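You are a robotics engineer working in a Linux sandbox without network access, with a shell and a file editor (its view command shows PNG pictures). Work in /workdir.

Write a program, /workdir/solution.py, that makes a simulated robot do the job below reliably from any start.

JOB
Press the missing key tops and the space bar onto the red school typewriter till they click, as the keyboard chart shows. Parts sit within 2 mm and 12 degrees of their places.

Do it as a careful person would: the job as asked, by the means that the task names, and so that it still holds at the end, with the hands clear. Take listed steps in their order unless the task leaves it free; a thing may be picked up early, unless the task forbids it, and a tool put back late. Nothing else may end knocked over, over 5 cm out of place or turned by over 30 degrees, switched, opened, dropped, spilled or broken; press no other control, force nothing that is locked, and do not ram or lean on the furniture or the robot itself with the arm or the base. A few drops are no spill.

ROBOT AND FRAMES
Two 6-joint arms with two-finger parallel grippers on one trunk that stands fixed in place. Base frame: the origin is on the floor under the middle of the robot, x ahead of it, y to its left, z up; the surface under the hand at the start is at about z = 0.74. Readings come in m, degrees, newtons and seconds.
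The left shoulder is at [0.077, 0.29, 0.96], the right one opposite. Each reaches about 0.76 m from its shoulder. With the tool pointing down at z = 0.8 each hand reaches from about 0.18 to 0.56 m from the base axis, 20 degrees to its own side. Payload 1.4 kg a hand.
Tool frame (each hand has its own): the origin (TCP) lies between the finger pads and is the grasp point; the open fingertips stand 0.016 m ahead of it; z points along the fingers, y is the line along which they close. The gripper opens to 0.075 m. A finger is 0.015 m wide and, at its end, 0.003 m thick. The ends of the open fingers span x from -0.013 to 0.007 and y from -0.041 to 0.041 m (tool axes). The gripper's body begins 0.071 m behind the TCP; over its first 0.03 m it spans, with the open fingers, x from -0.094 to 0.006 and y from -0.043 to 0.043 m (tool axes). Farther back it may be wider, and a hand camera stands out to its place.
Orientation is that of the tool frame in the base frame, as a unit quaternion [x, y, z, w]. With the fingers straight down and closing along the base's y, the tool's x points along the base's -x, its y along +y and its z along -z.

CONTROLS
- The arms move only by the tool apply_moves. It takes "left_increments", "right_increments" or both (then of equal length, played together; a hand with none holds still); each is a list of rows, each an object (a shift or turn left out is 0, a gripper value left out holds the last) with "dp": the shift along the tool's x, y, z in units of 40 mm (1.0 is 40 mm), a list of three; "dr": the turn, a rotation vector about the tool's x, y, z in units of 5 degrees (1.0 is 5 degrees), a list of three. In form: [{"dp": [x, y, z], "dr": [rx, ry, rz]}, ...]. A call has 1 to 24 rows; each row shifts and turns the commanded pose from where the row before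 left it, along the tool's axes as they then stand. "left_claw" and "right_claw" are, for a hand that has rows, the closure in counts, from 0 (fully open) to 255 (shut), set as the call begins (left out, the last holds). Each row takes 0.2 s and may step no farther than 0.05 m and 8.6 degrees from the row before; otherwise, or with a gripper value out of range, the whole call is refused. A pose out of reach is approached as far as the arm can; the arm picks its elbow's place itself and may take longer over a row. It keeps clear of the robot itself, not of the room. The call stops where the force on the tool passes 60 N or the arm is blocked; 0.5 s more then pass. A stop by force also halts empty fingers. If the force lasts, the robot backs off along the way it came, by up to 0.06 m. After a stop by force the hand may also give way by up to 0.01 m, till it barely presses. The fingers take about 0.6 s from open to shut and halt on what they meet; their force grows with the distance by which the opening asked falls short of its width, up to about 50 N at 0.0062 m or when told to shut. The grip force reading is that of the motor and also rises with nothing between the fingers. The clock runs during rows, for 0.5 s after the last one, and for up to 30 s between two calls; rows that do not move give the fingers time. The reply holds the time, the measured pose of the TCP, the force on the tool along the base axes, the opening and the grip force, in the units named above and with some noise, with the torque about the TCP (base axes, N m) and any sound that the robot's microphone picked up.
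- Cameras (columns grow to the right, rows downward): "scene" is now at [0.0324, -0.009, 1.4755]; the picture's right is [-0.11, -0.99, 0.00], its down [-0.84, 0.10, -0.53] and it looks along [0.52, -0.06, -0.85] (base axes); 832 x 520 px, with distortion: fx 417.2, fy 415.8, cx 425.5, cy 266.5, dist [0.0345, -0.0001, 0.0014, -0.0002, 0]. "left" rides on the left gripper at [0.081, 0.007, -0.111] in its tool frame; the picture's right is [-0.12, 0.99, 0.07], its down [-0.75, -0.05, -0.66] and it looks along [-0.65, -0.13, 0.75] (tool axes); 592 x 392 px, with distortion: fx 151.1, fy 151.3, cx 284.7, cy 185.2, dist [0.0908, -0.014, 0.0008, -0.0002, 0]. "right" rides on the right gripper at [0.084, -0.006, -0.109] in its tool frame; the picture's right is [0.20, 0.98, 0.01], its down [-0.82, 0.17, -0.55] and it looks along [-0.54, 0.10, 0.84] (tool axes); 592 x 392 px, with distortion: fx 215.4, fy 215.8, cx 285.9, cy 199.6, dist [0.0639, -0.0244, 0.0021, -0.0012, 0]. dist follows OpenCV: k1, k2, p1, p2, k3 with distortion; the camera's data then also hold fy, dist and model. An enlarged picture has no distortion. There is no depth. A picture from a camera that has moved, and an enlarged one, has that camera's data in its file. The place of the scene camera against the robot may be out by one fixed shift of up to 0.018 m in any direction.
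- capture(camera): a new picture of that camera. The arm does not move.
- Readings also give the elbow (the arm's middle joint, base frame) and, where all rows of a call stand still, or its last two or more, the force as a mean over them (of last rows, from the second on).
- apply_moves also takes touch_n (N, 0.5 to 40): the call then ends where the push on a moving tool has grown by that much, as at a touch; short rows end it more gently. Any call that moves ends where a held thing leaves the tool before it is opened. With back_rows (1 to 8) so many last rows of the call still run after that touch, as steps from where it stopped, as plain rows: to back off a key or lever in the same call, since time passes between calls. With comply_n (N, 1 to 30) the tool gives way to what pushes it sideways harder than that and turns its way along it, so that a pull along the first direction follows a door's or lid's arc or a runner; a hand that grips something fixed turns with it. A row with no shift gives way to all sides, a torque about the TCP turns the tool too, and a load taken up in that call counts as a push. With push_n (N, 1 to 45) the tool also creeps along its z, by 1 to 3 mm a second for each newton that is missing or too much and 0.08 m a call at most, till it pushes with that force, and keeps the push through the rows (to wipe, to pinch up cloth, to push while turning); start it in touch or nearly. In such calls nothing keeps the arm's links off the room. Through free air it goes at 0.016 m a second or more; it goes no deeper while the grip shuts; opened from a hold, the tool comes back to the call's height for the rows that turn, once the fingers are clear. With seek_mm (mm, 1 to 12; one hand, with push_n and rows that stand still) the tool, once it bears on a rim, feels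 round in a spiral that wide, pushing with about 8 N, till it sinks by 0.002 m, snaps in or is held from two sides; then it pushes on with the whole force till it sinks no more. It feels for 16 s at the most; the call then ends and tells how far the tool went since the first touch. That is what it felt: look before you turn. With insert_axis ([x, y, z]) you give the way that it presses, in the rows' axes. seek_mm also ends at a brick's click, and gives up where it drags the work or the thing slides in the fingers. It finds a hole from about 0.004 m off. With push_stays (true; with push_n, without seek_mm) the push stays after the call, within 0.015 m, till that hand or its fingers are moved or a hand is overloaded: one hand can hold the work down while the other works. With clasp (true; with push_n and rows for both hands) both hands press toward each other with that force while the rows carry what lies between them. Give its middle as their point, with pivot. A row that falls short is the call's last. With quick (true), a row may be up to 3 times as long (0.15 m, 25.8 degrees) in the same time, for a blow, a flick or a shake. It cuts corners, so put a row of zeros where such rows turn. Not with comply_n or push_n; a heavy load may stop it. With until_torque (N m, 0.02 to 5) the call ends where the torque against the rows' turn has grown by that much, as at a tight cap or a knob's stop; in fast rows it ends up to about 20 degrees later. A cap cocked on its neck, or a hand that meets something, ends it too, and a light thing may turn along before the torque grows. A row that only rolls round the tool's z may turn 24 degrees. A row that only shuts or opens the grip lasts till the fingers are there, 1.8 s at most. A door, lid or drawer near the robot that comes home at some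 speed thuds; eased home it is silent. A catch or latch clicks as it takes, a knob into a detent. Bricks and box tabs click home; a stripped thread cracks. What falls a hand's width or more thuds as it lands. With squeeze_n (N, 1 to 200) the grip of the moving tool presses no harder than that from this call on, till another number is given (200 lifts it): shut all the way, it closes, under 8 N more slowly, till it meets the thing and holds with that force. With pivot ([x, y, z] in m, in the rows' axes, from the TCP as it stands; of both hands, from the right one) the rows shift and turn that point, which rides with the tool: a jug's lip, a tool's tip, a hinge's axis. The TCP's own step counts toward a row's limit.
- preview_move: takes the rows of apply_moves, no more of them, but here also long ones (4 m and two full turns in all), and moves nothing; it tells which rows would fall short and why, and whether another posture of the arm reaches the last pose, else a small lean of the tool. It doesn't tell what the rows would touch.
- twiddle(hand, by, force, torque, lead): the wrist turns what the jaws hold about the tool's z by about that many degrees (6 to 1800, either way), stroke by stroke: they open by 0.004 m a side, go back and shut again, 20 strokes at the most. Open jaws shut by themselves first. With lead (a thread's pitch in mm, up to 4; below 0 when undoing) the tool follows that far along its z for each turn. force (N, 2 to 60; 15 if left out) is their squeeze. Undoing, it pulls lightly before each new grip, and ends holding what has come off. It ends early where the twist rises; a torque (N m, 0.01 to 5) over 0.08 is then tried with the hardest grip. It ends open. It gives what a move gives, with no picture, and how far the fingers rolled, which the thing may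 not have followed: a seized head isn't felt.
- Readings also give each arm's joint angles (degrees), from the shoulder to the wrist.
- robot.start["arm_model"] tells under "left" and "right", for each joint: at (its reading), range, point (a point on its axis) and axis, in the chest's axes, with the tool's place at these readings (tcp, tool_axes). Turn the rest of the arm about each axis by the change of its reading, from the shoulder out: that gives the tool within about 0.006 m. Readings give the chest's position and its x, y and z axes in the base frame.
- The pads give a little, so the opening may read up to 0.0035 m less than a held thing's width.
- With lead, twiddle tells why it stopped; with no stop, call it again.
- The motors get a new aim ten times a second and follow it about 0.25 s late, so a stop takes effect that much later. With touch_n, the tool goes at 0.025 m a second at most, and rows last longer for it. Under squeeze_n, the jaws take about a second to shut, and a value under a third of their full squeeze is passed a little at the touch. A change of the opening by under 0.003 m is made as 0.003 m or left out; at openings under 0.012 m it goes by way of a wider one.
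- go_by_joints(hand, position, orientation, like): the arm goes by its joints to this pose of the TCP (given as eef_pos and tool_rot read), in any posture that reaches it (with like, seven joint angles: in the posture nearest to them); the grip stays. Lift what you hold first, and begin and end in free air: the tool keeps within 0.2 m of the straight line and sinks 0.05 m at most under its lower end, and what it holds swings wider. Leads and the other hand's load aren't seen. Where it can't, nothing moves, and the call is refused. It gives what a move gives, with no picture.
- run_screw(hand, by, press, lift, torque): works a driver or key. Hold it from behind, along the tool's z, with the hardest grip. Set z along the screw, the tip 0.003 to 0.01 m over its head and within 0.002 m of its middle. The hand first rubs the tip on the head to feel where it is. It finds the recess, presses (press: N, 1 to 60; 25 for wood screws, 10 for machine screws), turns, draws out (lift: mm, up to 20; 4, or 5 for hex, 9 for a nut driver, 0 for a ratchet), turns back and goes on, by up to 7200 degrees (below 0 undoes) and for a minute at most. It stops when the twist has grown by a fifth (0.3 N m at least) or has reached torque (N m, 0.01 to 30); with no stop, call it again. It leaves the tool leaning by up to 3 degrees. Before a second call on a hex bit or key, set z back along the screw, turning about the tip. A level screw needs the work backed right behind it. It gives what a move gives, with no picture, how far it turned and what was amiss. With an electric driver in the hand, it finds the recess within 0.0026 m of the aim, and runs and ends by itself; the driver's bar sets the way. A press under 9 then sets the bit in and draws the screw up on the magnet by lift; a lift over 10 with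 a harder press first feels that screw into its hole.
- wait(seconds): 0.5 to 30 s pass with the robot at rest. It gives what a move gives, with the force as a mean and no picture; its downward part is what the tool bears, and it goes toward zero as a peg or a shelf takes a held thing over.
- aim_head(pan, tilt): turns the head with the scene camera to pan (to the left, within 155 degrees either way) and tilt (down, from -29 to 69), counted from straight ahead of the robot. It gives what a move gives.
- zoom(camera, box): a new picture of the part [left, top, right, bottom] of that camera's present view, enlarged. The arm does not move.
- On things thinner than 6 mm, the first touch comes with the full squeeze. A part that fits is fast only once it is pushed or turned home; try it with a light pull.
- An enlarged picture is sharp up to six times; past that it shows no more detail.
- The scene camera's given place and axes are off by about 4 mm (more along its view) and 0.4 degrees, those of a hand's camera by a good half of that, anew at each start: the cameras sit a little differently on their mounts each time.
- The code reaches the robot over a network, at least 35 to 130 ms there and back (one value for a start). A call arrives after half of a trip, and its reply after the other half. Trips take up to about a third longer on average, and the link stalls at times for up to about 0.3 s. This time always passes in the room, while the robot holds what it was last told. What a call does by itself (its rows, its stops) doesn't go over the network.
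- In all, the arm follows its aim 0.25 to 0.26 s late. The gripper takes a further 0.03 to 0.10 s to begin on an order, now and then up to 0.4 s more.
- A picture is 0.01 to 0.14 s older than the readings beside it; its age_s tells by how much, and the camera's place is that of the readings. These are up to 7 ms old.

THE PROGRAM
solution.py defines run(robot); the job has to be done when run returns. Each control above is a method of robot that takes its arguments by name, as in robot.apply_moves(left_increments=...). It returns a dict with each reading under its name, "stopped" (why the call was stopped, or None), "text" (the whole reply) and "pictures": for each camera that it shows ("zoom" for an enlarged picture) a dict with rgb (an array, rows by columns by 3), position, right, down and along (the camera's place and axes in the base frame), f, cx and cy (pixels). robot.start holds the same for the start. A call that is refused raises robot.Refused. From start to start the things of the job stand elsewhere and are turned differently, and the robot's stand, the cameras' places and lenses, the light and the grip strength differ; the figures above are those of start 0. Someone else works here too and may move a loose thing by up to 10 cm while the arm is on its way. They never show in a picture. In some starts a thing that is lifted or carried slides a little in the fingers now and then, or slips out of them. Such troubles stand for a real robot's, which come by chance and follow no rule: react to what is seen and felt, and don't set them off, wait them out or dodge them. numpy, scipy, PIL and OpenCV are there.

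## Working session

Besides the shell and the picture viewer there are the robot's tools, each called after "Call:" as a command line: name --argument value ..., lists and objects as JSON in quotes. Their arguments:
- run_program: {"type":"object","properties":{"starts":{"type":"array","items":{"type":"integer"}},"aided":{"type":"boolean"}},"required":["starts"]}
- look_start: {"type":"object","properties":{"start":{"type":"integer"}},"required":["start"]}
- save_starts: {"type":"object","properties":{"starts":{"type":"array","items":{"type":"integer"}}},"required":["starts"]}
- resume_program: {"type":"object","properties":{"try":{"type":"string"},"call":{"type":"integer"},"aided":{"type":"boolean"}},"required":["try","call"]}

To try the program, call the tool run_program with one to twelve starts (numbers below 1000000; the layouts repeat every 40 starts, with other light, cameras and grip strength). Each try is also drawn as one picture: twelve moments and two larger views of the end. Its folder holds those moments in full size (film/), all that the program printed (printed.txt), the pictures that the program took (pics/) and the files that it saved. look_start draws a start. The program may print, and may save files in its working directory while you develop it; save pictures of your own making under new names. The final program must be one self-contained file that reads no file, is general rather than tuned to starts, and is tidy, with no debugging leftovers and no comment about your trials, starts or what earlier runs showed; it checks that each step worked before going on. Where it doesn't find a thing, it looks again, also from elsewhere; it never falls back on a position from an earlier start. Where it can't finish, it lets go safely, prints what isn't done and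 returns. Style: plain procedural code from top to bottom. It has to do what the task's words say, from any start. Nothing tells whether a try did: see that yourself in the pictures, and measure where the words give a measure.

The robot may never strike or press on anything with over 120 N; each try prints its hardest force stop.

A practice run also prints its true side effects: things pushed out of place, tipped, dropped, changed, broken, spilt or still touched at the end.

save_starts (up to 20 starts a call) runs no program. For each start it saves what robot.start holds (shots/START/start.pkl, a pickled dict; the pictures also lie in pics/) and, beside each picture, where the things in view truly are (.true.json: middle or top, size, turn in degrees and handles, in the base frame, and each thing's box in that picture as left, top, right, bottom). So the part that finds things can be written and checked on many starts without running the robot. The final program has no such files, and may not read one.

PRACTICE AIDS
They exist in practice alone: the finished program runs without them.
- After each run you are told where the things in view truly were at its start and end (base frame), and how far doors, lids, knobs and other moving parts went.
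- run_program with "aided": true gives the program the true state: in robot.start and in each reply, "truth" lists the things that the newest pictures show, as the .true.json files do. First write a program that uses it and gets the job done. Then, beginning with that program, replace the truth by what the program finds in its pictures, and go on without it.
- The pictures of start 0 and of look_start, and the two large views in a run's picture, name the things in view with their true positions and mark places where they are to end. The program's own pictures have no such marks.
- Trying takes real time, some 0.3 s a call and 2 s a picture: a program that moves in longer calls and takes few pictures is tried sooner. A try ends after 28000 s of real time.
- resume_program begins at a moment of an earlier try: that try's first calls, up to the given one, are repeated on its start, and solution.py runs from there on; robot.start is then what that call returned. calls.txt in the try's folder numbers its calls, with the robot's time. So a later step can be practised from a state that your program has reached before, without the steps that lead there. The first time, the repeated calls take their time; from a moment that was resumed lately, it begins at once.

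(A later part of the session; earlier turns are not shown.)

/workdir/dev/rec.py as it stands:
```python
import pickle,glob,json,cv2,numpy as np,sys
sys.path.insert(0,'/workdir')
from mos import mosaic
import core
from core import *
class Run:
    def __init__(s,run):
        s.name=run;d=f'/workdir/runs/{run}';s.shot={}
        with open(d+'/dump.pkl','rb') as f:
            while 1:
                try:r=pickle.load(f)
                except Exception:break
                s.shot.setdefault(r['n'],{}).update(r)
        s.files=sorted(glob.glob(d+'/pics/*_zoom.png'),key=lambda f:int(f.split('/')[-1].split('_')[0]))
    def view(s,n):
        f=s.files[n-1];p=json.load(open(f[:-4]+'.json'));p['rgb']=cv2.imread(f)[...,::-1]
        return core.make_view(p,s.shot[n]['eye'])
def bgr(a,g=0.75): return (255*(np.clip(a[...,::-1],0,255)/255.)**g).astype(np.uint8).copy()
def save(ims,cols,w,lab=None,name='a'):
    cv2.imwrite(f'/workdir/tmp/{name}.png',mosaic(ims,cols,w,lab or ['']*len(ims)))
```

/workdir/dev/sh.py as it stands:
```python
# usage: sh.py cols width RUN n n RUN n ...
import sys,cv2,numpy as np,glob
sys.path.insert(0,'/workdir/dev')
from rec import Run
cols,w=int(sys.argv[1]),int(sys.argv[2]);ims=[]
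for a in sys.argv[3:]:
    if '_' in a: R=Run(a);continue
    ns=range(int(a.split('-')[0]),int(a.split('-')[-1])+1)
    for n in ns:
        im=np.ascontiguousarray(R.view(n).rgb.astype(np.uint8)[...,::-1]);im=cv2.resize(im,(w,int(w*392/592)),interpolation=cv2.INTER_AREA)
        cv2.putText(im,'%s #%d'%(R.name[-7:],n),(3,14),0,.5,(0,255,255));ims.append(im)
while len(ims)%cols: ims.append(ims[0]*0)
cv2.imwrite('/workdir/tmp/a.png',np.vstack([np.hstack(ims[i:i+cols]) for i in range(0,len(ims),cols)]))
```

```bash
cd /workdir && cat dev/p6.py dev/p7.py
```

```text
# ---------------------------------------------------------------- sliding things within reach

def intrusion(job, poses):
    """How deep the typewriter, at these poses, would be in the room of each rack, the chart and the table's edge."""
    bench = bench_of(job)
    rooms = [(rack.level, FOOTPRINT, (-100, 100, -100, rack.back + 22)) for rack in job.racks]
    rooms += [(bench, CARRIAGE_CORNERS, (130, 900, 220, 900)), (bench, FOOTPRINT, (-900, 900, -900, -125))]
    depths = []
    for frame, points, (left, right, front, back) in rooms:
        x, y, _ = np.moveaxis(carried(inv(frame) @ poses, points), -1, 0)
        depths.append(np.min([x - left, right - x, y - front, back - y], axis=0).max(axis=-1))
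    return np.maximum(np.stack(depths, axis=-1), 0)


@lru_cache(maxsize=None)
def glides_of(*handle):
    """How the typewriter moves, step by step, if a point of it is drawn in each of many directions."""
    lever = np.subtract(handle, WEIGHT_CENTRE)
    glides = []
    for angle in np.radians(np.arange(0, 360, 15)):
        x, y = 20 * np.cos(angle), 20 * np.sin(angle)
        yaw = np.degrees((lever[0] * y - lever[1] * x) / (lever @ lever + FEET_RADIUS ** 2))
        step = shift(x, y) @ shift(*handle) @ turn(z=yaw) @ inv(shift(*handle))
        glides.append([np.linalg.matrix_power(step, count) for count in range(11)])
    return np.array(glides)


def strokes_from(job, pose):
    """What one hand can do with the typewriter at a pose: (cost, pose after it, what drag needs)."""
    allowed = intrusion(job, job.keyboard.level)
    for place, width, leans in HANDLES:
        glides = glides_of(*place[:2])
        grips = [shift(*place) @ attitude(180 * (lean > 0), abs(lean)) @ shift(1, 0, -9) for lean in leans]
        holds = [(hand, grip) for hand, grip in product(HANDS, grips)
                 if reach_margin(hand, pose @ grip @ [shift(), shift(z=-75)]).min() > 10]
        if not holds:
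            continue
        failures = [sum(hand == tried[0] and np.allclose(grip, tried[1]) for tried in job.keyboard.failed)
                    for hand, grip in holds]
        poses = pose @ glides
        low, raised = (np.array([reach_margin(hand, poses @ grip @ shift(z=back)) for hand, grip in holds])
                       for back in (0, -60))
        rooms = np.minimum(np.minimum.accumulate(low, axis=-1), 8 + raised).clip(max=30)
        merits = np.where(rooms > 10, rooms / 3 - 25 * np.reshape(failures, (-1, 1, 1)), -np.inf)
        bumps = np.maximum.accumulate(np.maximum(intrusion(job, poses) - allowed, 0).sum(axis=-1), axis=-1)
        for way, count in np.argwhere((rooms.max(axis=0) > 10) & (bumps < 15)):
            if count > 1:
                hand, grip = holds[merits[:, way, count].argmax()]
                cost = 22 + width / 3 + 4 * bumps[way, count] - merits[:, way, count].max() + count / 2
                yield cost, poses[way, count], (hand, grip, width, glides[way, 1:count + 1])


def plan_strokes(job):
    """Search for strokes that are worth their trouble, toward a place between the racks where the keys face the robot."""
    bench, start = bench_of(job), job.keyboard.level
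    to_goal = inv(bench @ shift(0, np.clip(540 - norm(bench[:2, 3]), 30, 110)))
    plans, best = [(0, 0, start, [])], (2 * hardship(job, start), [])
    for _ in range(8):
        cells = {}
        for _, spent, pose, strokes in plans:
            for cost, end, stroke in strokes_from(job, pose):
                off = to_goal @ end
                promise = spent + cost + norm(off[:2, 3]) + 4 * abs(yaw_of(off))
                cell = (*np.round(end[:2, 3] / 35), round(yaw_of(end) / 12))
                if spent + cost < best[0] and promise < cells.get(cell, (np.inf,))[0]:
                    cells[cell] = promise, spent + cost, end, strokes + [stroke]
        plans = sorted(cells.values(), key=lambda plan: plan[0])[:30]
        for _, spent, pose, strokes in plans[:12]:
            if abs(yaw_of(to_goal @ pose)) < 60 and spent < best[0]:
                best = min(best, (spent + 2 * hardship(job, pose), strokes), key=lambda plan: plan[0])
    plan_strokes.info = best[0]  #D
    return best[1]


def sight_knob(job, hand, grip):
    """Correct the typewriter's place by the screw in the end of a roller knob, as that shows from several sides."""
    pose, side = frame_of(job, job.keyboard, hand), np.sign(grip[0, 3])
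    face = pose @ shift(*ROLLER) @ turn(y=90 * side) @ shift(z=ROLLER_END)
    sights, screw = [], np.zeros(3)
    for aside, higher in ((-35, 0), (35, 0), (0, 0), (-45, 20), (45, 20), (0, 20)):
        stance = shift(z=higher) @ rigid(face @ shift(*screw) @ inv(face) @ pose @ grip)
        for run_up in (12, 0):
            move(job, hand, stance @ shift(0, aside - run_up, -70), 15)
        view = snap(job, hand, apply(face, screw), 2.5)
        score, offset = spot_screw(view, face)
        note(job, " knob #%d" % job.shots, score, offset)  #D
        if score > 0.55:
            ray = unit(apply(inv(face), view.eye) - offset)
            sights.append((np.eye(3) - np.outer(ray, ray), offset))
            screw = np.linalg.solve(sum(across for across, _ in sights) + np.eye(3) / 200,
                                    sum(across @ offset for across, offset in sights))
        if len(sights) == 3:
            break
    note(job, " knob off", screw, *[norm(across @ (screw - offset)) for across, offset in sights])  #D
    if len(sights) < 2 or max(norm(across @ (screw - offset)) for across, offset in sights) > 6:
        raise Setback("the knob to slide it by was not seen")
    remember(job.keyboard, hand, face @ shift(*screw) @ inv(face) @ pose)


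def take_hold(job, hand, thing, grip, width):
    """Bring the hand along its fingers to a grip, given in the thing's frame, and close it. Tells whether it holds."""
    travel(job, hand, above(job, hand, thing, grip, shift(), -75), width)
    if grip[2, 3] > ROLLER[2] - 20:
        sight_knob(job, hand, grip)
    descend(job, hand, thing, grip, shift(), (-45, -30, -20, -8, 0, 0))
    snap(job, hand, tool_pose(job, hand)[:3, 3], 2)  #D
    note(job, " at handle", grip[:3, 3], np.degrees(np.arcsin(-grip[2, 0])), deviation(job, hand, thing, grip, shift())[:3, 3], job.now[hand + "_force"], *job.info)  #D
    play(job, hand, [{}] * 8, 0, squeeze_n=6)
    snap(job, hand, tool_pose(job, hand)[:3, 3], 3); note(job, " hold #%d" % job.shots, opening(job, hand), job.now[hand + "_force"])  #D
    return 2 < opening(job, hand) < 0.8 * width


def level_motion(start, end):
    """What a motion of the hand amounts to for a thing that stays on the table."""
    return shift(*end[:2, 3]) @ turn(z=turn_of(end @ inv(start))[2]) @ shift(*-start[:2, 3])


def haul(job, hand, thing, glide):
    """Bring the gripped thing along a glide. The typewriter slides more easily if the hand takes some of its weight.

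    The arm is soft, so its aim has to run ahead, and is taken back at the end.
    """
    aim = start = tool_pose(job, hand)
    way = [start] + [thing.level @ step @ inv(thing.level) @ start for step in glide]
    stood = frame_of(job, thing, hand)
    squeeze, rise = (48, 16) if thing is job.keyboard else (15, 0)
    thing.seen = {hand: thing.seen.get(hand, thing.level)}
    play(job, hand, [{}] * 3, 0, squeeze_n=squeeze)
    for _ in range(len(way) + 4):
        reached = tool_pose(job, hand)
        aim = reached if job.now["stopped"] else aim
        ahead = way[1 + np.argmin([norm((pose - reached)[:3, 3]) for pose in way]):]
        note(job, " haul", len(ahead), (aim - reached)[:3, 3], turn_of(inv(aim) @ reached), opening(job, hand), job.now[hand + "_force"], reached[2, 3] - start[2, 3])  #D
        if opening(job, hand) < 2:
            break
        remember(thing, hand, level_motion(start, reached) @ stood)
        if not ahead or "limit" in str(job.now["stopped"]) or norm((aim - reached)[:3, 3]) > 100:
            break
        force = job.now[hand + "_force"]
        level = np.clip(reached[2, 3] + 0.6 * (force[2] + norm(force[:2]) / 2), start[2, 3], start[2, 3] + rise)
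        goal = shift(z=level - ahead[0][2, 3]) @ ahead[0]
        aim = aim @ inv(reached) @ goal
        move(job, hand, goal, 11)
    if not job.now["stopped"]:
        move(job, hand, tool_pose(job, hand) @ inv(aim) @ tool_pose(job, hand))
    if opening(job, hand) > 2:
        move(job, hand, shift(z=start[2, 3] - 1 - tool_pose(job, hand)[2, 3]) @ tool_pose(job, hand), 3)
        remember(thing, hand, level_motion(start, tool_pose(job, hand)) @ stood)


def keep_in_sight(job, hand, thing):
    """Keys that face away from one hand may show to the other. If not, the hand's own way tells where they went."""
    for looker in sorted(HANDS, key=lambda looker: looker != hand):
        with suppress(Setback):
            overlook(job, looker, thing)
            return
        thing.seen.pop(looker, None)


def drag(job, thing, hand, grip, width, glide):
    """Take a thing with a grip and slide it over the table through the poses of a glide."""
    thing.failed.append((hand, grip))
    keep_in_sight(job, hand, thing)
    make_room(job, hand)
    held = take_hold(job, hand, thing, grip, width)
    before = thing.level
    if held:
        haul(job, hand, thing, glide)
        note(job, " eased", opening(job, hand), job.now[hand + "_force"], job.now[hand + "_wrist_torque"])  #D
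    play(job, hand, [{}] * 4, opening(job, hand) + 16)
    move(job, hand, tool_pose(job, hand) @ shift(z=-75), 7)
    keep_in_sight(job, hand, thing)
    note(job, " slid", thing.level[:3, 3], yaw_of(thing.level), *job.info, *[(t["centre"], t["yaw"]) for t in job.truth or [] if "typew" in t["name"]])  #D
    thing.slid = thing.slid + (apply(thing.level, thing.middle) - apply(before, thing.middle)) * [1, 1, 0]
    if not held or norm(((thing.level - before) @ grip)[:2, 3]) < 10:
        raise Setback("it could not be slid within reach")
    thing.failed.clear()


def moved(thing, change):
    return SimpleNamespace(level=change @ thing.level, seen={hand: change @ pose for hand, pose in thing.seen.items()})


def plan_pull(job, room):
    """The shortest pull on its rack that lets the space bar be carried: zero if it needs none, None if none helps."""
    bar = job.parts[0]
    if not any(bar.on is rack for rack in job.racks):
        return np.zeros(3)
    shoulders = sorted(((shoulder_of(hand) - bar.on.level[:3, 3]) * [1, 1, 0] for hand in HANDS), key=norm)
    for shoulder, length in product(shoulders, (0, 25, 35, 45, 60, 80, 100)):
        way = length * unit(shoulder)
        if direct_carry(job, bar, (moved(bar.on, shift(*way)), bar.place)).room > room + 5 * (length > 0):
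            return way
    return None


def hardship(job, pose):
    """What makes the work harder with the typewriter at this pose: changes of hands, slants, places out of reach."""
    keyboard = moved(job.keyboard, pose @ inv(job.keyboard.level))
    trial = SimpleNamespace(**{**vars(job), "working": None, "keyboard": keyboard})
    total = 300 * (plan_pull(trial, 9) is None)
    for part in job.parts:
        if part.on is not None and part.on is not job.keyboard:
            source, press = (part.on, part.place), plan_press(trial, part)
            carry = direct_carry(trial, part, source)
            total += np.clip((56 - carry.merit) / 2, 0, 12) + max(48 - press.merit, 0) / 5 + 300 * (press.room < 12)
            if carry.room < 10 and part.name in GLYPHS:
                total += 300 * (best_hold(trial, part, grips_for(part), source, [source]).room < 10)
    return total


def slide_typewriter(job):
    """If the hands cannot work well on the typewriter as it stands, turn it to the robot and draw it near."""
    if hardship(job, job.keyboard.level) < 100:
        return
    for _ in range(24):
        strokes = plan_strokes(job)
        note(job, "STROKES", job.keyboard.level[:3, 3], yaw_of(job.keyboard.level), [(s[0], len(s[3]), round(yaw_of(s[3][-1]))) for s in strokes], plan_strokes.info, time.process_time())  #D
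        if not strokes:
            return
        attempt(job, drag, job.keyboard, *strokes[0])


def slide_rack(job, rack, way):
    """Slide a rack some way over the table, by the bare peg that best leads it."""
    ahead = unit(way @ rack.level[:3, :3])
    pegs = [peg @ shift(z=PEG_TOP) for _, peg in bare_pegs(job, [rack])]
    if not pegs:
        raise Setback("its rack has no bare peg to slide it by")
    grips = [grip_pose(0, lean, 7) for lean in (20, 30, 40)]
    hand, peg, grip = max(product(HANDS, pegs, grips), key=lambda hold: (
        ease(job, hold[0], rack, *hold[1:]) + ease(job, hold[0], rack, shift(*norm(way) * ahead) @ hold[1], hold[2])
        + hold[1][:3, 3] @ ahead / 5 - abs(np.cross(hold[1][:3, 3], ahead)[2]) / 2))
    drag(job, rack, hand, peg @ grip, 25, line(shift(), shift(*(norm(way) + 3) * ahead), 20))


# ---------------------------------------------------------------- getting back a key that fell

def fixtures(job, thing):
    """What stands on a thing, as boxes in its frame: (colour, middle, half size)."""
    tops = [(part.name, part.place[:3, 3], part.size) for part in parts_on(job, thing)]
    if thing is job.keyboard:
        tops += [(name, place[:3, 3], KEY_SIZE if colour_of(name) != IVORY else PART_SIZES["SHIFT"])
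                 for name, place in places_in(FITTED_ROWS + PLAIN_ROWS)]
        stems = [part.seat[:3, 3] for part in job.parts[1:]]
    else:
        tops.append(("label", (0, LABEL_Y, LABEL_Z), (70, 14, 1)))
        stems = PEGS
    boxes = [(colour_of(name), top, size) for name, top, size in tops]
    boxes += [(None, np.add(stem, (0, 0, PEG_TOP)), (3, 6, 12) if thing is job.keyboard else (8, 8, 12)) for stem in stems]
    return [(colour, np.subtract(top, (0, 0, size[2] / 2)), np.divide(size, 2)) for colour, top, size in boxes]


def stray_colour(job, hand, part, view, depth):
    """A picture of where there is a key-sized patch of a key's colour that no other key accounts for."""
    likeness = np.exp(-(norm(chroma(cv2.GaussianBlur(view.rgb, (0, 0), 1)) - part.tint, axis=2)
                        / (0.02 + 0.3 * norm(part.tint))) ** 2)
    for thing in [job.keyboard] + job.racks:
        matrix = view.matrix @ frame_of(job, thing, hand)
        for colour, middle, half in fixtures(job, thing):
            if colour == colour_of(part.name) and apply(matrix, middle + CUBE * half)[:, 2].min() > 30:
                cv2.fillConvexPoly(likeness, cv2.convexHull(np.int32(project(matrix, middle + CUBE * (half + 1)))), 0)
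    near, around = (cv2.GaussianBlur(likeness, (0, 0), spread * view.focal / depth) for spread in (3.5, 10))
    return np.maximum(near - around, 0)


def seek(job, hand, part, aim, distance, extent):
    """Look for a key from three sides, round the point aim. Returns the nearest thing, and the key's middle in its frame."""
    things = sorted([job.keyboard] + job.racks, key=lambda thing: norm(apply(thing.level, thing.middle) - aim))
    thing, seen = things[0], []
    aim = apply(inv(frame_of(job, thing, hand)), aim)
    bearing = bearing_of(apply(thing.level, aim) - shoulder_of(hand)) - yaw_of(thing.level)
    for swing in (-35, 0, 35):
        stances = attitude(bearing + swing, np.arange(0, 60, 5)) @ shift(0, 0, -distance)
        stance = stances[np.minimum(ease(job, hand, thing, shift(*aim), stances, 0), 20).argmax()]
        travel(job, hand, above(job, hand, thing, shift(*aim), stance, 0), width=0)
        for other in things[:2]:
            look(job, hand, other, zoom=0.75)
        pose = frame_of(job, thing, hand)
        view = snap(job, hand, apply(pose, aim), 190 / (extent + 30))
        seen.append((view.matrix @ pose, stray_colour(job, hand, part, view, apply(view.matrix @ pose, aim)[2])))
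    floor = 0 if thing is job.keyboard else BOARD_BOTTOM
    for span, step in ((extent, 3), (4, 0.5)):
        offsets = np.arange(-span, span + step, step)
        heights = [z for z in aim[2] + offsets if floor + 2 < z < floor + 120]
        points = np.stack(np.meshgrid(aim[0] + offsets, aim[1] + offsets, heights), axis=-1).reshape(len(offsets), -1, 3)
        scores = np.cbrt(np.prod([cv2.remap(layer, np.float32(project(matrix, points)), None, cv2.INTER_LINEAR) + 0.01
                                  for matrix, layer in seen], axis=0))
        aim = points.reshape(-1, 3)[scores.argmax()]
    note(job, " seek #%d" % job.shots, scores.max().item(), aim, apply(thing.level @ scaled(job.size), aim), *[(t["centre"], t["yaw"], t["tilt"]) for t in job.truth or [] if " %s key" % part.name.lower() in " " + t["name"]])  #D
    if scores.max() < 0.15:
        raise Setback("it fell and was not found")
    return thing, aim


def freedom(job, hand, part, thing, middle, grips):
    """How well each grip suits a loose key: by the arm's reach, by what stands round the key, and by what has failed."""
    fingers = carried(grips, FINGER_POINTS) + middle
    gaps = np.min([(abs(fingers - centre) - half).max(axis=2) for _, centre, half in fixtures(job, thing)], axis=(0, 2))
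    room = ease(job, hand, thing, shift(*middle), grips)
    return room + 19 * np.minimum(room, 8) + 8 * np.minimum(gaps, 4) + 20 * np.minimum(gaps, 1) - 2 * distrust(part, hand, grips)


def freest_pinch(job, hand, part, thing, middle):
    """The best way to pinch a key however it lies."""
    grips = np.array([grip_pose(quarter, lean, 3.5, -5) for quarter in range(0, 360, 15) for lean in range(5, 46, 10)])
    return grips[np.argmax(freedom(job, hand, part, thing, middle, grips) + 20 * grips[:, 2, 0])]


def pinch(job, hand, part, thing, middle, grip):
    travel(job, hand, above(job, hand, thing, shift(*middle), grip, 30), 20)
    descend(job, hand, thing, shift(*middle), grip, (20, 12, 4, 0))
    play(job, hand, [{}] * 6, 0, squeeze_n=6)
    snap(job, hand, tool_pose(job, hand)[:3, 3], 4); note(job, " pinched #%d" % job.shots, opening(job, hand), deviation(job, hand, thing, shift(*middle), grip)[:3, 3], job.now[hand + "_force"])  #D
    if not 8 < opening(job, hand) < 19:
        part.failed.append((hand, grip))
        play(job, hand, [{}] * 4, 20)
        raise Setback("it fell and could not be picked up")
    part.on = hand
    lift(job, hand, thing, 30, 5, width=0, squeeze_n=12)


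def lay_down(job, hand, part, rack, middle, grip):
    approach(job, hand, rack, shift(*middle), grip, 35)
    descend(job, hand, rack, shift(*middle), grip, (15, 4, 0))
    part.on, part.place = None, frame_of(job, rack, hand) @ shift(*middle)
    play(job, hand, [{}] * 4, opening(job, hand) + 7)
    lift(job, hand, rack, 30, 4)


def find_lie(job, hand, part, rack, middle):
    """The pose of a key that lies on a rack's board, from its letter and its socket as they show from three sides."""
    bearing = bearing_of(apply(rack.level, middle) - shoulder_of(hand)) - yaw_of(rack.level)
    sights = []
    for swing in (-55, 0, 55):
        stances = attitude(bearing + swing * np.array([1, 1, 0.6, 0.3]), (22, 35, 35, 40)) @ shift(0, 0, -50)
        stance = stances[np.minimum(ease(job, hand, rack, shift(*middle), stances, 0), 15).argmax()]
        travel(job, hand, above(job, hand, rack, shift(*middle), stance, 0), width=0)
        look(job, hand, rack, middle)
        sights.append((snap(job, hand, apply(frame_of(job, rack, hand), middle), 6), frame_of(job, rack, hand)))
    faces = [(part.name, shift(z=5)), ("socket", turn(y=180) @ shift(z=5))]
    rests = [turn(x=angle) for angle in (0, 90, 180, -90)] + [turn(y=angle) for angle in (90, -90)]
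    lies = [shift(*middle[:2], BOARD_TOP + abs(rest[2, :3]) @ part.size / 2) @ turn(z=yaw) @ rest
            for rest in rests for yaw in range(0, 360, 10)]
    for radius in (9, 3, 3):
        results = []
        for lie in lies:
            merit, drift = 1e-6, np.zeros(3)
            for (view, pose), (glyph, face) in product(sights, faces):
                ray = unit(apply(inv(pose @ lie @ face), view.eye))
                if ray[2] > 0.3:
                    score, offset = match_glyph(view, pose @ lie @ face, glyph, radius)
                    offset, ray = np.array([offset, ray]) @ (lie @ face)[:3, :3].T
                    weight = max(score - 0.6, 0) ** 3
                    merit, drift = merit + weight, drift + weight * (offset - ray * offset[2] / ray[2])
            results.append((merit, shift(*drift / merit) @ lie))
        merit, best = max(results, key=lambda result: result[0])
        lies = [best @ turn(*yaw * best[2, :3]) for yaw in range(-12, 13, 2)]
    note(job, " lie #%d" % job.shots, np.cbrt(merit) + 0.6, best[:3, 3] - middle, best[:3, 2], yaw_of(rack.level @ best), *[(t["yaw"], t["tilt"]) for t in job.truth or [] if " %s key" % part.name.lower() in " " + t["name"]])  #D
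    if merit < 0.15 ** 3:
        raise Setback("it fell, and how it lies could not be made out")
    return best


def plan_tipping(job, hand, part, rack, lie, cell):
    """How to take a lying key, and how to put it down in a cell, so that it lands aright or is next easiest to right."""
    edge = lie[:3, abs(lie[2, :3]).argmin()]
    takes, puts = (attitude(*np.meshgrid(headings, (-26, -18, 0, 20, 36, 44))).reshape(-1, 4, 4) @ shift(-2.5, 0, -14)
                   for headings in (bearing_of(edge) + np.arange(0, 360, 90), np.arange(0, 360, 15)))
    free = np.add.outer(freedom(job, hand, part, rack, lie[:3, 3], takes), freedom(job, hand, part, rack, cell, puts))
    lies = puts @ inv(takes)[:, None] @ lie
    tilt = np.degrees(np.arccos(lies[..., 2, 2].clip(-1, 1)))
    away = unit(cell - apply(inv(rack.level), shoulder_of(hand)))
    cost = np.where(tilt < 35, 1.5 * tilt + abs(bearing_of(lies[..., :3, 0])) / 2,
                    200 + abs(tilt - 90) + 40 * lies[..., :3, 2] @ (away + 0.7 * lie[:3, 2]))
    take, put = np.unravel_index((cost - free / 2).argmin(), cost.shape)
    note(job, " tip", tilt[take, put], bearing_of(lies[take, put, :3, 0]), free[take, put], *[(round(yaw_of(g)), round(np.degrees(np.arcsin(-g[2, 0])))) for g in (takes[take], puts[put])])  #D
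    return takes[take], puts[put]


def recover(job, part):
    """Bring a key that fell, or sits askew in the fingers, to a rack's board, and tip it there till it is upright."""
    note(job, "FETCH", part.name, part.place[:3, 3])  #D
    hand = part.on or max(HANDS, key=lambda hand: 120 * (hand == part.hand) - norm(part.place[:3, 3] - shoulder_of(hand)))
    make_room(job, hand)
    if part.on is None:
        part.searches += 1
        astray = apply(turn(z=100 * part.searches), (110 * (part.searches % 5 != 1), 0, 0))
        thing, middle = seek(job, hand, part, np.append(part.place[:2, 3], 760) + astray, 170, 130)
        thing, middle = seek(job, hand, part, apply(frame_of(job, thing, hand), middle), 75, 24)
        part.place, part.searches = frame_of(job, thing, hand) @ shift(*middle), 0
        pinch(job, hand, part, thing, middle, freest_pinch(job, hand, part, thing, middle))
    cells = [(rack, np.array([x, y, BOARD_TOP + 7.5])) for rack in job.racks for x in (-23.8, 23.8) for y in (-20.8, 20.8)]
    rack, cell = max(cells, key=lambda cell: -abs(norm(apply(cell[0].level, cell[1]) - shoulder_of(hand)) - 380) / 2
                     - 25 * sum(norm(other.place[:2, 3] - cell[1][:2]) < 40 for other in parts_on(job, cell[0])))
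    lay_down(job, hand, part, rack, cell, freest_pinch(job, hand, part, rack, cell))
    for leeway in [20] * 5 + [180] * 4:
        lie = find_lie(job, hand, part, rack, cell)
        if lie[2, 2] > 0.9 and abs(yaw_of(lie)) <= leeway:
            part.on, part.place, part.failed = rack, lie @ shift(z=5), []
            return
        take, put = plan_tipping(job, hand, part, rack, lie, cell)
        pinch(job, hand, part, rack, lie[:3, 3], take)
        lay_down(job, hand, part, rack, cell, put)
    raise Setback("it fell and could not be set upright")
```

```bash
cd /workdir && python3 dev/sm.py '042_start123' '042_start144' '042_start151'; grep -n "limit\|stopped" runs/042_start123/log.txt | cut -c1-220 | head -20; cat runs/042_start123/printed.txt | tail -5
```

```text
== 042_start123 0.9596 drags 10 sp' SH M N B V C X Z' SH L K J H G D S A | 20x7 30x3 40x1 8x7
  79.4 STROKES [522.5    #36-48  it could not be slid within reach
  166.0 STROKES [495.22  #59-71  it could not be slid within reach
  208.3 STROKES [501.12  #72-84  it could not be slid within reach
  242.9 STROKES [501.12  #85-97  it could not be slid within reach
  1068.0 PART F r q0 l28 #399-403 17.9 limit at 147  the fingers did not close on it i0.96/-0.32
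  1111.2 FETCH F [ 442.8 #412-419 0.09 it fell and was not found
  1122.5 FETCH F [ 442.8 #421-428 0.02 it fell and was not found
  1400.4 PART A r q0 l36 #659-663  it is no longer in its place i0.04/-0.06 i0.05/1.94 i0.0/0.0
== 042_start144 0.9197 drags 0 SH N V Z K D D S | 8x5
  55.7 PART space bar r q90 l35 #?-?  it is out of reach
  135.1 PART M r q90 l35 #?-?  it is out of reach
  197.0 PART B r q90 l35 #?-?  it is out of reach
  236.4 FETCH V [499.5 2 #87-101 0.6 0.6 it slipped from the fingers
  275.0 FETCH V [515.  3 #110-149 0.41 0.52 1.0 0.73 it fell, and how it lies could not be made out
  364.9 FETCH V [492.25  #158-182 0.49 0.53 0.71 it fell, and how it lies could not be made out
  414.7 FETCH V [489.77  #191-205 0.49 0.54 it fell and could not be picked up
  929.0 PART C r q90 l35 #?-?  it is out of reach
  932.3 PART X r q90 l35 #?-?  it is out of reach
== 042_start151 0.9114 drags 0 sp' SH M' M N B V V C C X Z SH L K K J H G G F D D S A A | 20x2 8x16
  153.5 FETCH M [ 357.1  #73-143 0.57 0.51 1.03 1.03 1.14 1.13 
  456.6 FETCH V [397.3 2 #208-254 0.44 0.61 1.12 1.13 
  598.8 FETCH C [ 366.7  #285-310 0.48 0.54 1.12 
  875.2 FETCH K [443.4 - #414-428 0.6 0.57 it slipped from the fingers
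  913.8 FETCH K [389.2   #430-449 0.63 0.57 it fell and could not be picked up
  945.7 FETCH K [389.88  #451-470 0.64 0.58 it fell and could not be picked up
  976.5 FETCH K [389.87  #472-493 0.63 0.57 it fell and could not be picked up
44:  71.4   ! {'stopped': 'stopped in row 3 (left hand): the held thing left the tool; '}
77: 158.1   ! {'stopped': 'stopped in row 3 (left hand): the held thing left the tool; '}
170: 350.7   ! {'stopped': 'stopped in row 3 (right hand): the held thing left the tool; '}
598:1081.8   ! {'stopped': 'stopped in row 1 (right hand): the force on the tool passed its limit at 147 N (the readings are from after the stop); '}
623:stopped in row 1 (right hand): the force on the tool passed its limit at 147 N (the readings are from after the stop); the commanded pose is now the measured one
884:1472.7   ! {'stopped': 'stopped in row 21 (right hand): the arm was blocked; ', 'the right forearm leant on something, up to 22 N': ''}
Not fitted: F (it fell and could not be picked up)
```

```bash
cd /workdir && sed -n 588,640p runs/042_start123/log.txt | cut -c1-260; sed -n 878,890p runs/042_start123/log.txt | cut -c1-200
```

```text
1065.8  touched [ 0.3  -0.5   0.07] [-1.2, 1.4, 7.2] #397 (27, 28, 0, 0, 0.04) [-0.1, -0.3, -0.7]
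1068.0  inspect #398 0.98 [ 0.05 -0.04  0.  ] -0.03
1068.0  SEATED G True
1068.0 PART F right 35.0 0.0 28.0 [-25.65 -86.35] 68.55
1074.4  approach 35 #399 (1, 3, 65, 65, 0.11) [-2.5, -3.2, 5.7]
1074.4  inspect #399 0.96 [-0.45 -0.44  0.  ] -0.32
1076.0  align 9 [-1.05 -0.76  0.59] [0.22 0.04 0.08] #400 (8, 9, 62, 63, 0.07) [1.0, 2.3, -1.1] m1 a0
1077.5  align 0 [ 0.35 -0.89  0.66] [ 0.21 -0.05  0.  ] #401 (9, 9, 59, 60, 0.07) [-0.0, 1.2, 0.0] m1 a0
1078.9  align 0 [-0.02  0.37 -0.92] [-0.33 -0.08  0.37] #402 (8, 8, 58, 59, 0.07) [0.1, -0.2, 0.1] m1 a1
1080.3  align 0 [ 0.92 -0.27  0.74] [ 0.05 -0.06 -0.27] #403 (8, 8, 56, 57, 0.07) [-0.4, 0.2, 0.1] m1 a2
1081.8   ! {'stopped': 'stopped in row 1 (right hand): the force on the tool passed its limit at 147 N (the readings are from after the stop); '}
1081.8 clock: 1081.8
left_eef_pos: [0.2767, 0.4141, 0.9859]
left_tool_rot: [-0.24, 0.965, 0.025, 0.101]
left_force: [-0.3, -0.2, -0.3]
left_mean force: [-0.71, -0.34, -0.78]
left_wrist_torque: [-0.04, 0.0, -0.02]
left_width: 0.0
left_grip_force: 41.5
left_joint angles: [-27.8, -7.3, 0.0, 109.2, 66.3, 90.0, 0.2]
left_elbow: [0.048, 0.2939, 1.2219]
right_eef_pos: [0.3841, -0.2962, 0.7602]
right_tool_rot: [-0.049, 0.981, 0.025, 0.187]
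right_force: [-1.6, 0.1, 1.2]
right_mean force: [-3.27, -0.22, 7.92]
right_wrist_torque: [-0.04, -0.05, -0.03]
right_width: 0.0179
right_grip_force: 0.2
right_joint angles: [-0.7, 23.7, 0.0, 133.3, 1.6, 85.8, -5.7]
right_elbow: [0.186, -0.3018, 1.2019]
right joints allow a turn about the tool's z of: [130.0, -110.0]
chest position: [-0.0, 0.0001, 0.96]
chest axes: [[1.0, 0.0, 0.0], [0.0, 1.0, 0.0], [0.0, 0.0, 1.0]]
head pan, tilt: [5.1, 58.8]
stops so far: 1, the hardest at 147 N
stopped in row 1 (right hand): the force on the tool passed its limit at 147 N (the readings are from after the stop); the commanded pose is now the measured one
1081.8  opening 17.9
1083.2 SETBACK the fingers did not close on it
1085.3 PART F right 34.56 90.0 15.0 [-25.65 -86.35] 68.83
1089.2   LOST #404 (0, 7, 55, 55, 0.18) None
1092.9  overlook right #405 (7, 7, 98, 98, 0.15) [32.0, 31.3, -11.5]
1099.3   ! {'right hand out of reach, ': 'row 1 (row 1: joint 6 at its end (1 is at the shoulder); short by 0.028 m and 5.0 degrees)'}
1099.3  approach 35 #406 (0, 4, 35, 37, 0.85) [-11.1, 9.9, 6.6]
1102.5   ! {'right hand out of reach, ': 'row 13 (row 13: joint 6 at its end (1 is at the shoulder); short by 0.026 m and 5.0 degrees)'}
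1102.5  approach 35 #407 (6, 7, 55, 55, 0.17) [12.9, 4.8, 19.6]
1105.8   ! {'right hand out of reach, ': 'row 13 (row 13: joint 6 at its end (1 is at the shoulder); short by 0.027 m and 5.0 degrees)'}
1105.8  approach 35 #408 (5, 7, 60, 60, 0.17) [-0.4, -1.0, 1.4]
1105.8  inspect #408 0.11 [-0.45 -2.    0.  ] 0.52
1107.1   ! {'right hand out of reach, ': 'row 3 (row 3: joint 6 at its end (1 is at the shoulder); short by 0.01 m and 1.0 degrees)'}
1107.1  inspect #409 0.21 [-0.42  1.77  0.  ] 1.52
1108.9  inspect #410 0.0 [0. 0. 0.] 0.0
1108.9 SETBACK it is no longer in its place
1111.2 FETCH F [ 442.83 -304.41  761.54]
1428.1  seek #681 0.32 [  4.11 -58.53  -7.46] [ 376.83 -299.13  749.47] ([0.389, -0.294, 0.747], -76.0, 180)
1435.9  pinched #686 15.6 [ 0.15  0.11 -0.72] [-1.5, 0.2, 0.9]
1438.9  approach 35 #687 (7, 7, 56, 57, 0.07) [-3.0, -3.9, 3.3]
1455.3  lie #696 1.03 [-0.57  2.4  -2.5 ] [-0. -0. -1.] 85.54 (-91.0, 180)
1455.3  tip 110.0 30.0 462.85 (56, 44) (120, -26)
1465.8  pinched #701 13.7 [ 0.7   0.66 -0.06] [-0.5, 0.4, 2.7]
1472.7   ! {'stopped': 'stopped in row 21 (right hand): the arm was blocked; ', 'the right forearm leant on something, up to 22 N': ''}
1472.7 SETBACK the hand did not get there
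1474.8 FETCH A [ 400.   -257.1   749.02]
1476.8  approach 35 #702 (7, 7, 53, 53, 0.06) [-4.0, -7.2, 20.6]
1492.9  lie #711 1.03 [-0.48 -7.32 -2.5 ] [ 0. -0. -1.] 119.59 (-58.0, 180)
1492.9  tip 110.0 120.0 462.07 (0, 44) (120, -26)
1504.7  pinched #716 12.7 [-0.4   0.    0.85] [-0.6, -0.7, -0.3]
```

```bash
cd /workdir && for f in $(grep -l "limit at" runs/*/log.txt); do echo "== $f"; grep -B2 "! .*limit at" $f | sed -E "s/ +/ /g; s/the force on the tool passed its//; s/\(the readings.*//" | cut -c1-140; done | head -90
```

```text
== runs/017_start1/log.txt
 59.4 align 0 [0.53 0.22 0.31] [-0.17 0.02 -0.13] #35 (15, 15, 28, 28, 0.14) [-0.4, -0.4, -0.2]
 61.1 gripped 13.1 13.88 36.2 [ 1.43 -0.28 12.29] [-0.13 -0.04 0.09] #36 (16, 16, 28, 28, 0.13) [0.1, -0.1, 0.0]
 67.3 ! {'stopped': 'stopped in row 20 (right hand):  limit at 60 N 
== runs/017_start11/log.txt
 719.6 align 0 [-0.82 0.91 5.08] [0.4 0.46 0.04] #322 (15, 17, 0, 0, 0.14) [-0.1, -1.6, -2.5]
 720.5 align 0 [-0.85 0.88 5.07] [0.2 0.49 0.1 ] #323 (15, 17, 0, 0, 0.14) [0.1, -1.1, -2.2]
 721.5 ! {'stopped': 'stopped in row 1 (left hand):  limit at 63 N 
== runs/017_start9/log.txt
 598.5 align 0 [-0.19 1.46 4.12] [ 0.39 0.21 -0.17] #318 (19, 24, 0, 0, 0.11) [-0.8, -0.3, -0.8]
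 599.5 align 0 [-0.25 1.4 3.94] [ 0.89 0.06 -0.01] #319 (18, 24, 0, 0, 0.11) [-0.2, 0.1, -0.8]
 600.6 ! {'stopped': 'stopped in row 1 (left hand):  limit at 60 N 
== runs/023_start14/log.txt
 145.8 align 0 [-0.37 -0.33 3.85] [-0.05 0.05 0.38] #62 (12, 13, 0, 0, 0.21) [0.3, -0.5, -1.0] m1 a3
 147.3 align 0 [-0.44 -0.51 3.89] [ 0.02 -0.16 0.32] #63 (12, 13, 0, 0, 0.21) [2.4, -1.0, -1.8] m1 a4
 149.0 ! {'stopped': 'stopped in row 4 (left hand):  limit at 67 N 
--
 160.7 align 0 [ 0.27 -1.03 3.63] [-0.04 -0.24 0.26] #70 (12, 13, 0, 0, 0.21) [0.5, -0.3, -0.8] m1 a3
 162.3 align 0 [ 0.18 -1.12 3.57] [-0.29 -0.31 0.21] #71 (12, 13, 0, 0, 0.21) [2.2, -0.6, -1.7] m1 a4
 163.9 ! {'stopped': 'stopped in row 4 (left hand):  limit at 65 N 
--
 178.9 align 0 [-0.74 -0.51 3.84] [0.22 0.19 0.31] #80 (12, 13, 0, 0, 0.21) [2.4, -0.8, -2.5] m1 a3
 180.5 align 0 [-0.84 -0.42 3.87] [-0.09 -0.17 0.48] #81 (12, 13, 0, 0, 0.21) [1.0, -0.1, -0.6] m1 a4
 182.2 ! {'stopped': 'stopped in row 4 (left hand):  limit at 67 N 
--
 197.3 align 0 [-0.34 -0.58 3.94] [-0.29 -0.04 0.68] #90 (13, 14, 0, 0, 0.2) [1.9, -0.5, -1.9] m1 a3
 198.9 align 0 [-0.43 -0.49 3.93] [ 0.2 -0.21 0.59] #91 (12, 13, 0, 0, 0.21) [0.9, -0.7, -0.9] m1 a4
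 200.5 ! {'stopped': 'stopped in row 4 (left hand):  limit at 70 N 
--
 260.2 align 0 [ 0.33 -1.15 4.04] [-0.01 -0.25 0.28] #113 (14, 16, 0, 0, 0.11) [1.4, -0.7, -1.8] m1 a4
 261.8 align 0 [ 0.28 -1.17 3.95] [-0.09 -0.42 0.47] #114 (14, 16, 0, 0, 0.11) [0.5, 0.1, -0.9] m1 a5
 263.5 ! {'stopped': 'stopped in row 4 (left hand):  limit at 62 N 
--
 278.3 align 0 [ 0.3 -0.67 3.98] [ 0.24 -0.52 0.57] #123 (14, 17, 0, 0, 0.11) [2.5, -0.9, -2.0] m1 a4
 279.9 align 0 [ 0.31 -0.59 3.98] [ 0.16 -0.34 0.6 ] #124 (14, 16, 0, 0, 0.11) [0.5, 0.1, -0.8] m1 a5
 281.6 ! {'stopped': 'stopped in row 4 (left hand):  limit at 63 N 
--
 296.4 align 0 [ 0.21 -1.27 4.06] [-0.14 -0.13 0.56] #133 (13, 16, 0, 0, 0.11) [1.2, -0.6, -1.4] m1 a4
 297.9 align 0 [ 0.19 -1.27 3.97] [-0.22 -0.26 0.53] #134 (13, 16, 0, 0, 0.11) [0.5, 0.3, -1.2] m1 a5
 299.6 ! {'stopped': 'stopped in row 4 (left hand):  limit at 63 N 
--
 314.4 align 0 [ 0.51 -0.71 4.08] [ 0.11 -0.08 0.3 ] #143 (14, 16, 0, 0, 0.11) [1.8, -0.4, -1.8] m1 a4
 315.9 align 0 [ 0.44 -0.71 3.92] [-0.28 -0.59 0.39] #144 (13, 16, 0, 0, 0.11) [0.6, -0.2, -0.5] m1 a5
 317.6 ! {'stopped': 'stopped in row 4 (left hand):  limit at 66 N 
== runs/023_start27/log.txt
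 143.7 align 0 [1.43 0.34 4.58] [ 0.54 -0.4 0.03] #70 (11, 12, 0, 0, 0.23) [0.7, -1.7, -4.9] m1 a3
 145.2 align 0 [1.37 0.15 4.57] [ 0.09 -0.33 -0.23] #71 (11, 13, 0, 0, 0.22) [0.0, -0.1, -0.7] m1 a4
 147.0 ! {'stopped': 'stopped in row 4 (left hand):  limit at 63 N 
== runs/023_start3/log.txt
 324.8 align 0 [-1.51 -1.34 3.85] [-0.31 0.39 0.56] #162 (14, 15, 0, 0, 0.2) [0.5, 0.4, -1.0] m1 a3
 326.3 align 0 [-1.59 -1.5 4.08] [-0.08 -0.28 0.41] #163 (14, 15, 0, 0, 0.2) [2.9, -1.6, -2.5] m1 a4
 327.8 ! {'stopped': 'stopped in row 4 (left hand):  limit at 70 N 
--
 386.3 align 0 [-0.24 -0.18 3.79] [ 0.12 -0.43 0.21] #186 (16, 18, 0, 0, 0.1) [2.3, -1.2, -2.1] m1 a5
 387.7 align 0 [-0.22 -0.18 3.88] [ 0.46 -0.03 0.2 ] #187 (16, 18, 0, 0, 0.1) [0.5, -0.4, -0.8] m1 a6
 389.4 ! {'stopped': 'stopped in row 4 (left hand):  limit at 62 N 
--
 402.0 align 0 [-1.81 -1.2 4. ] [-0.16 0.55 0.32] #195 (16, 18, 0, 0, 0.1) [1.4, -0.3, -1.6] m1 a4
 403.4 align 0 [-1.81 -1.16 3.87] [-0.5 0. 0.34] #196 (16, 18, 0, 0, 0.1) [1.9, -1.0, -1.8] m1 a5
 405.1 ! {'stopped': 'stopped in row 4 (left hand):  limit at 64 N 
--
 420.7 align 0 [-1.05 -0.39 3.92] [0.01 0.14 0.3 ] #206 (16, 18, 0, 0, 0.1) [1.0, -0.0, -0.8] m1 a5
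 422.2 align 0 [-1.14 -0.43 3.77] [ 0.12 -0.36 0.33] #207 (16, 18, 0, 0, 0.1) [0.7, -0.3, -1.3] m1 a6
 423.7 ! {'stopped': 'stopped in row 4 (left hand):  limit at 65 N 
--
 437.8 align 0 [-1.34 -1. 3.88] [-0.17 0.01 0.33] #216 (16, 18, 0, 0, 0.1) [1.9, -0.9, -2.2] m1 a5
 439.2 align 0 [-1.35 -1.06 3.85] [ 0.17 -0.03 0.35] #217 (16, 18, 0, 0, 0.1) [0.5, 0.3, -0.4] m1 a6
 440.8 ! {'stopped': 'stopped in row 4 (left hand):  limit at 64 N 
--
 619.6 align 0 [-0.75 -0.59 3.99] [ 0.13 -0.34 0.29] #299 (15, 17, 0, 0, 0.11) [1.1, -0.7, -1.6] m1 a4
 621.0 align 0 [-0.75 -0.58 3.95] [ 0.01 -0.24 0.27] #300 (15, 17, 0, 0, 0.11) [2.1, -0.6, -1.9] m1 a5
 622.7 ! {'stopped': 'stopped in row 4 (left hand):  limit at 62 N 
--
 636.7 align 0 [-0.4 -0.44 3.96] [ 0.14 -0.26 0.37] #309 (15, 17, 0, 0, 0.11) [1.5, -0.7, -1.7] m1 a5
 638.2 align 0 [-0.44 -0.45 3.93] [ 0.18 -0.22 0.38] #310 (15, 18, 0, 0, 0.11) [0.7, 0.1, -0.8] m1 a6
 639.6 ! {'stopped': 'stopped in row 4 (left hand):  limit at 62 N 
--
 655.2 align 0 [-0.56 -0.19 3.98] [-0.23 -0.3 0.28] #320 (15, 17, 0, 0, 0.11) [2.0, -0.8, -2.0] m1 a5
 656.7 align 0 [-0.55 -0.23 4.04] [ 0.08 -0.01 0.33] #321 (15, 18, 0, 0, 0.11) [0.7, -0.2, -1.5] m1 a6
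 658.1 ! {'stopped': 'stopped in row 4 (left hand):  limit at 61 N 
--
 670.6 align 0 [-1.41 -1.03 3.98] [-0.23 -0.16 0.13] #329 (15, 17, 0, 0, 0.11) [2.4, -0.9, -2.2] m1 a4
 672.0 align 0 [-1.35 -1.02 4.06] [-0.11 0.18 0.17] #330 (15, 18, 0, 0, 0.11) [0.8, 0.2, -0.9] m1 a5
 673.8 ! {'stopped': 'stopped in row 4 (left hand):  limit at 61 N 
== runs/023_start37/log.txt
 200.8 align 5 [ 0.54 -2.14 2.69] [ 0.44 -0.96 0.19] #122 (17, 17, 0, 0, 0.12) [-0.5, 2.0, 0.6] m1 a0
 202.4 align 5 [-0.24 0.49 -1.39] [-0.12 -0.13 0.06] #123 (16, 16, 0, 0, 0.11) [1.5, 0.8, 0.0] m1 a1
 206.5 ! {'stopped': 'stopped in row 15 (left hand):  limit at 63 N 
== runs/024_start50/log.txt
 887.9 align 9 [-1.23 -0.66 1.12] [ 0.29 -0.06 -0.08] #391 (10, 10, 54, 54, 0.06) [1.4, 0.4, -0.1] m1 a0
```

```bash
cd /workdir && python3 dev/sh.py 3 520 042_start123 402-405 && grep -n -B3 -A3 "^ *[0-9]* .*1081" runs/042_start123/calls.txt | cut -c1-250 | head -20
```

```text
963-963 1078.9 s zoom
964-964 1080.3 s apply_moves
965-965 1080.4 s zoom
966:966 1081.8 s apply_moves
967-967 1083.2 s apply_moves
968-968 1085.3 s apply_moves
969-969 1089.2 s apply_moves
```

```bash
cd /workdir && for f in $(grep -l "limit at" runs/02[4-9]*/log.txt runs/0[34]*/log.txt); do echo "== $f $(grep -c '! .*limit at' $f)"; grep -B1 "! .*limit at" $f | sed -E "s/ +/ /g; s/the force on the tool passed its//; s/\(the readings.*//" | cut -c1-100 | head -2; done | head -70
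```

```text
== runs/024_start50/log.txt 1
 889.3 align 0 [-0.31 0.48 0.04] [ 0.34 -0.08 -0.17] #392 (10, 10, 52, 53, 0.07) [0.4, 0.1, -0.2] m1
 891.0 ! {'stopped': 'stopped in row 1 (left hand):  limit at 60 N 
== runs/024_start54/log.txt 2
 529.9 align 0 [-0.66 0.29 -0.26] [ 0.06 0.09 -0.05] #211 (17, 19, 0, 0, 0.05) [-0.3, -0.0, -0.0] m1
 531.2 ! {'stopped': 'stopped in row 1 (left hand):  limit at 60 N 
== runs/024_start70/log.txt 1
 637.5 align 0 [-0.46 -0.73 0.06] [-0.27 0.16 -0.12] #232 (8, 8, 47, 50, 0.05) [-0.0, 0.3, 0.1] m1 a
 639.1 ! {'stopped': 'stopped in row 1 (left hand):  limit at 60 N 
== runs/027_start55/log.txt 3
 399.9 pushed [ -5.77 -4.48 -12.49] [-12.0, 4.1, 53.0] 48
 401.6 ! {'stopped': 'stopped in row 4 (left hand):  limit at 60 N 
== runs/027_start67/log.txt 1
 515.5 touched [-1.22 -1.4 0.5 ] [-3.0, 2.0, 7.7] #228 (15, 16, 0, 0, 0.11) [0.2, 0.1, -1.9]
 516.5 ! {'stopped': 'stopped in row 2 (left hand):  limit at 60 N 
== runs/030_start33/log.txt 2
 445.3 LOST #186 (0, 0, 0, 0, inf) None
 447.1 ! {'stopped': 'stopped in row 4 (right hand):  limit at 60 N 
== runs/030_start81/log.txt 23
2164.0 seek #1174 0.55 [ 37.89 -86.14 35.44] [ 368.78 -164.74 786.8 ] ([0.37, -0.171, 0.778], 5.0, 9
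2171.0 ! {'stopped': 'stopped in row 4 (right hand):  limit at 67 N 
== runs/030_start85/log.txt 7
1626.3 seek #976 0.53 [ 38.92 -81.59 35. ] [448.37 -31.81 788.01] ([0.448, -0.024, 0.777], 167.0, 90
1634.5 ! {'stopped': 'stopped in row 5 (left hand):  limit at 62 N 
== runs/036_start43/log.txt 6
1514.5 SETBACK lost from sight
1521.3 ! {'stopped': 'stopped in row 2 (right hand):  limit at 78 N 
== runs/036_start68/log.txt 2
 310.4 SETBACK the hand did not get there
 315.2 ! {'stopped': 'stopped in row 3 (left hand):  limit at 72 N 
== runs/037_start73/log.txt 6
 392.7 hold #163 15.4 [-26.0, -15.1, 26.9]
 393.7 ! {'stopped': 'stopped in row 2 (right hand):  limit at 60 N 
== runs/042_start123/log.txt 1
1080.3 align 0 [ 0.92 -0.27 0.74] [ 0.05 -0.06 -0.27] #403 (8, 8, 56, 57, 0.07) [-0.4, 0.2, 0.1] m1 
1081.8 ! {'stopped': 'stopped in row 1 (right hand):  limit at 147 N 
== runs/042_start73/log.txt 1
 887.6 hold #285 44.8 [-32.8, -15.2, 37.5]
 888.6 ! {'stopped': 'stopped in row 1 (right hand):  limit at 66 N 
```

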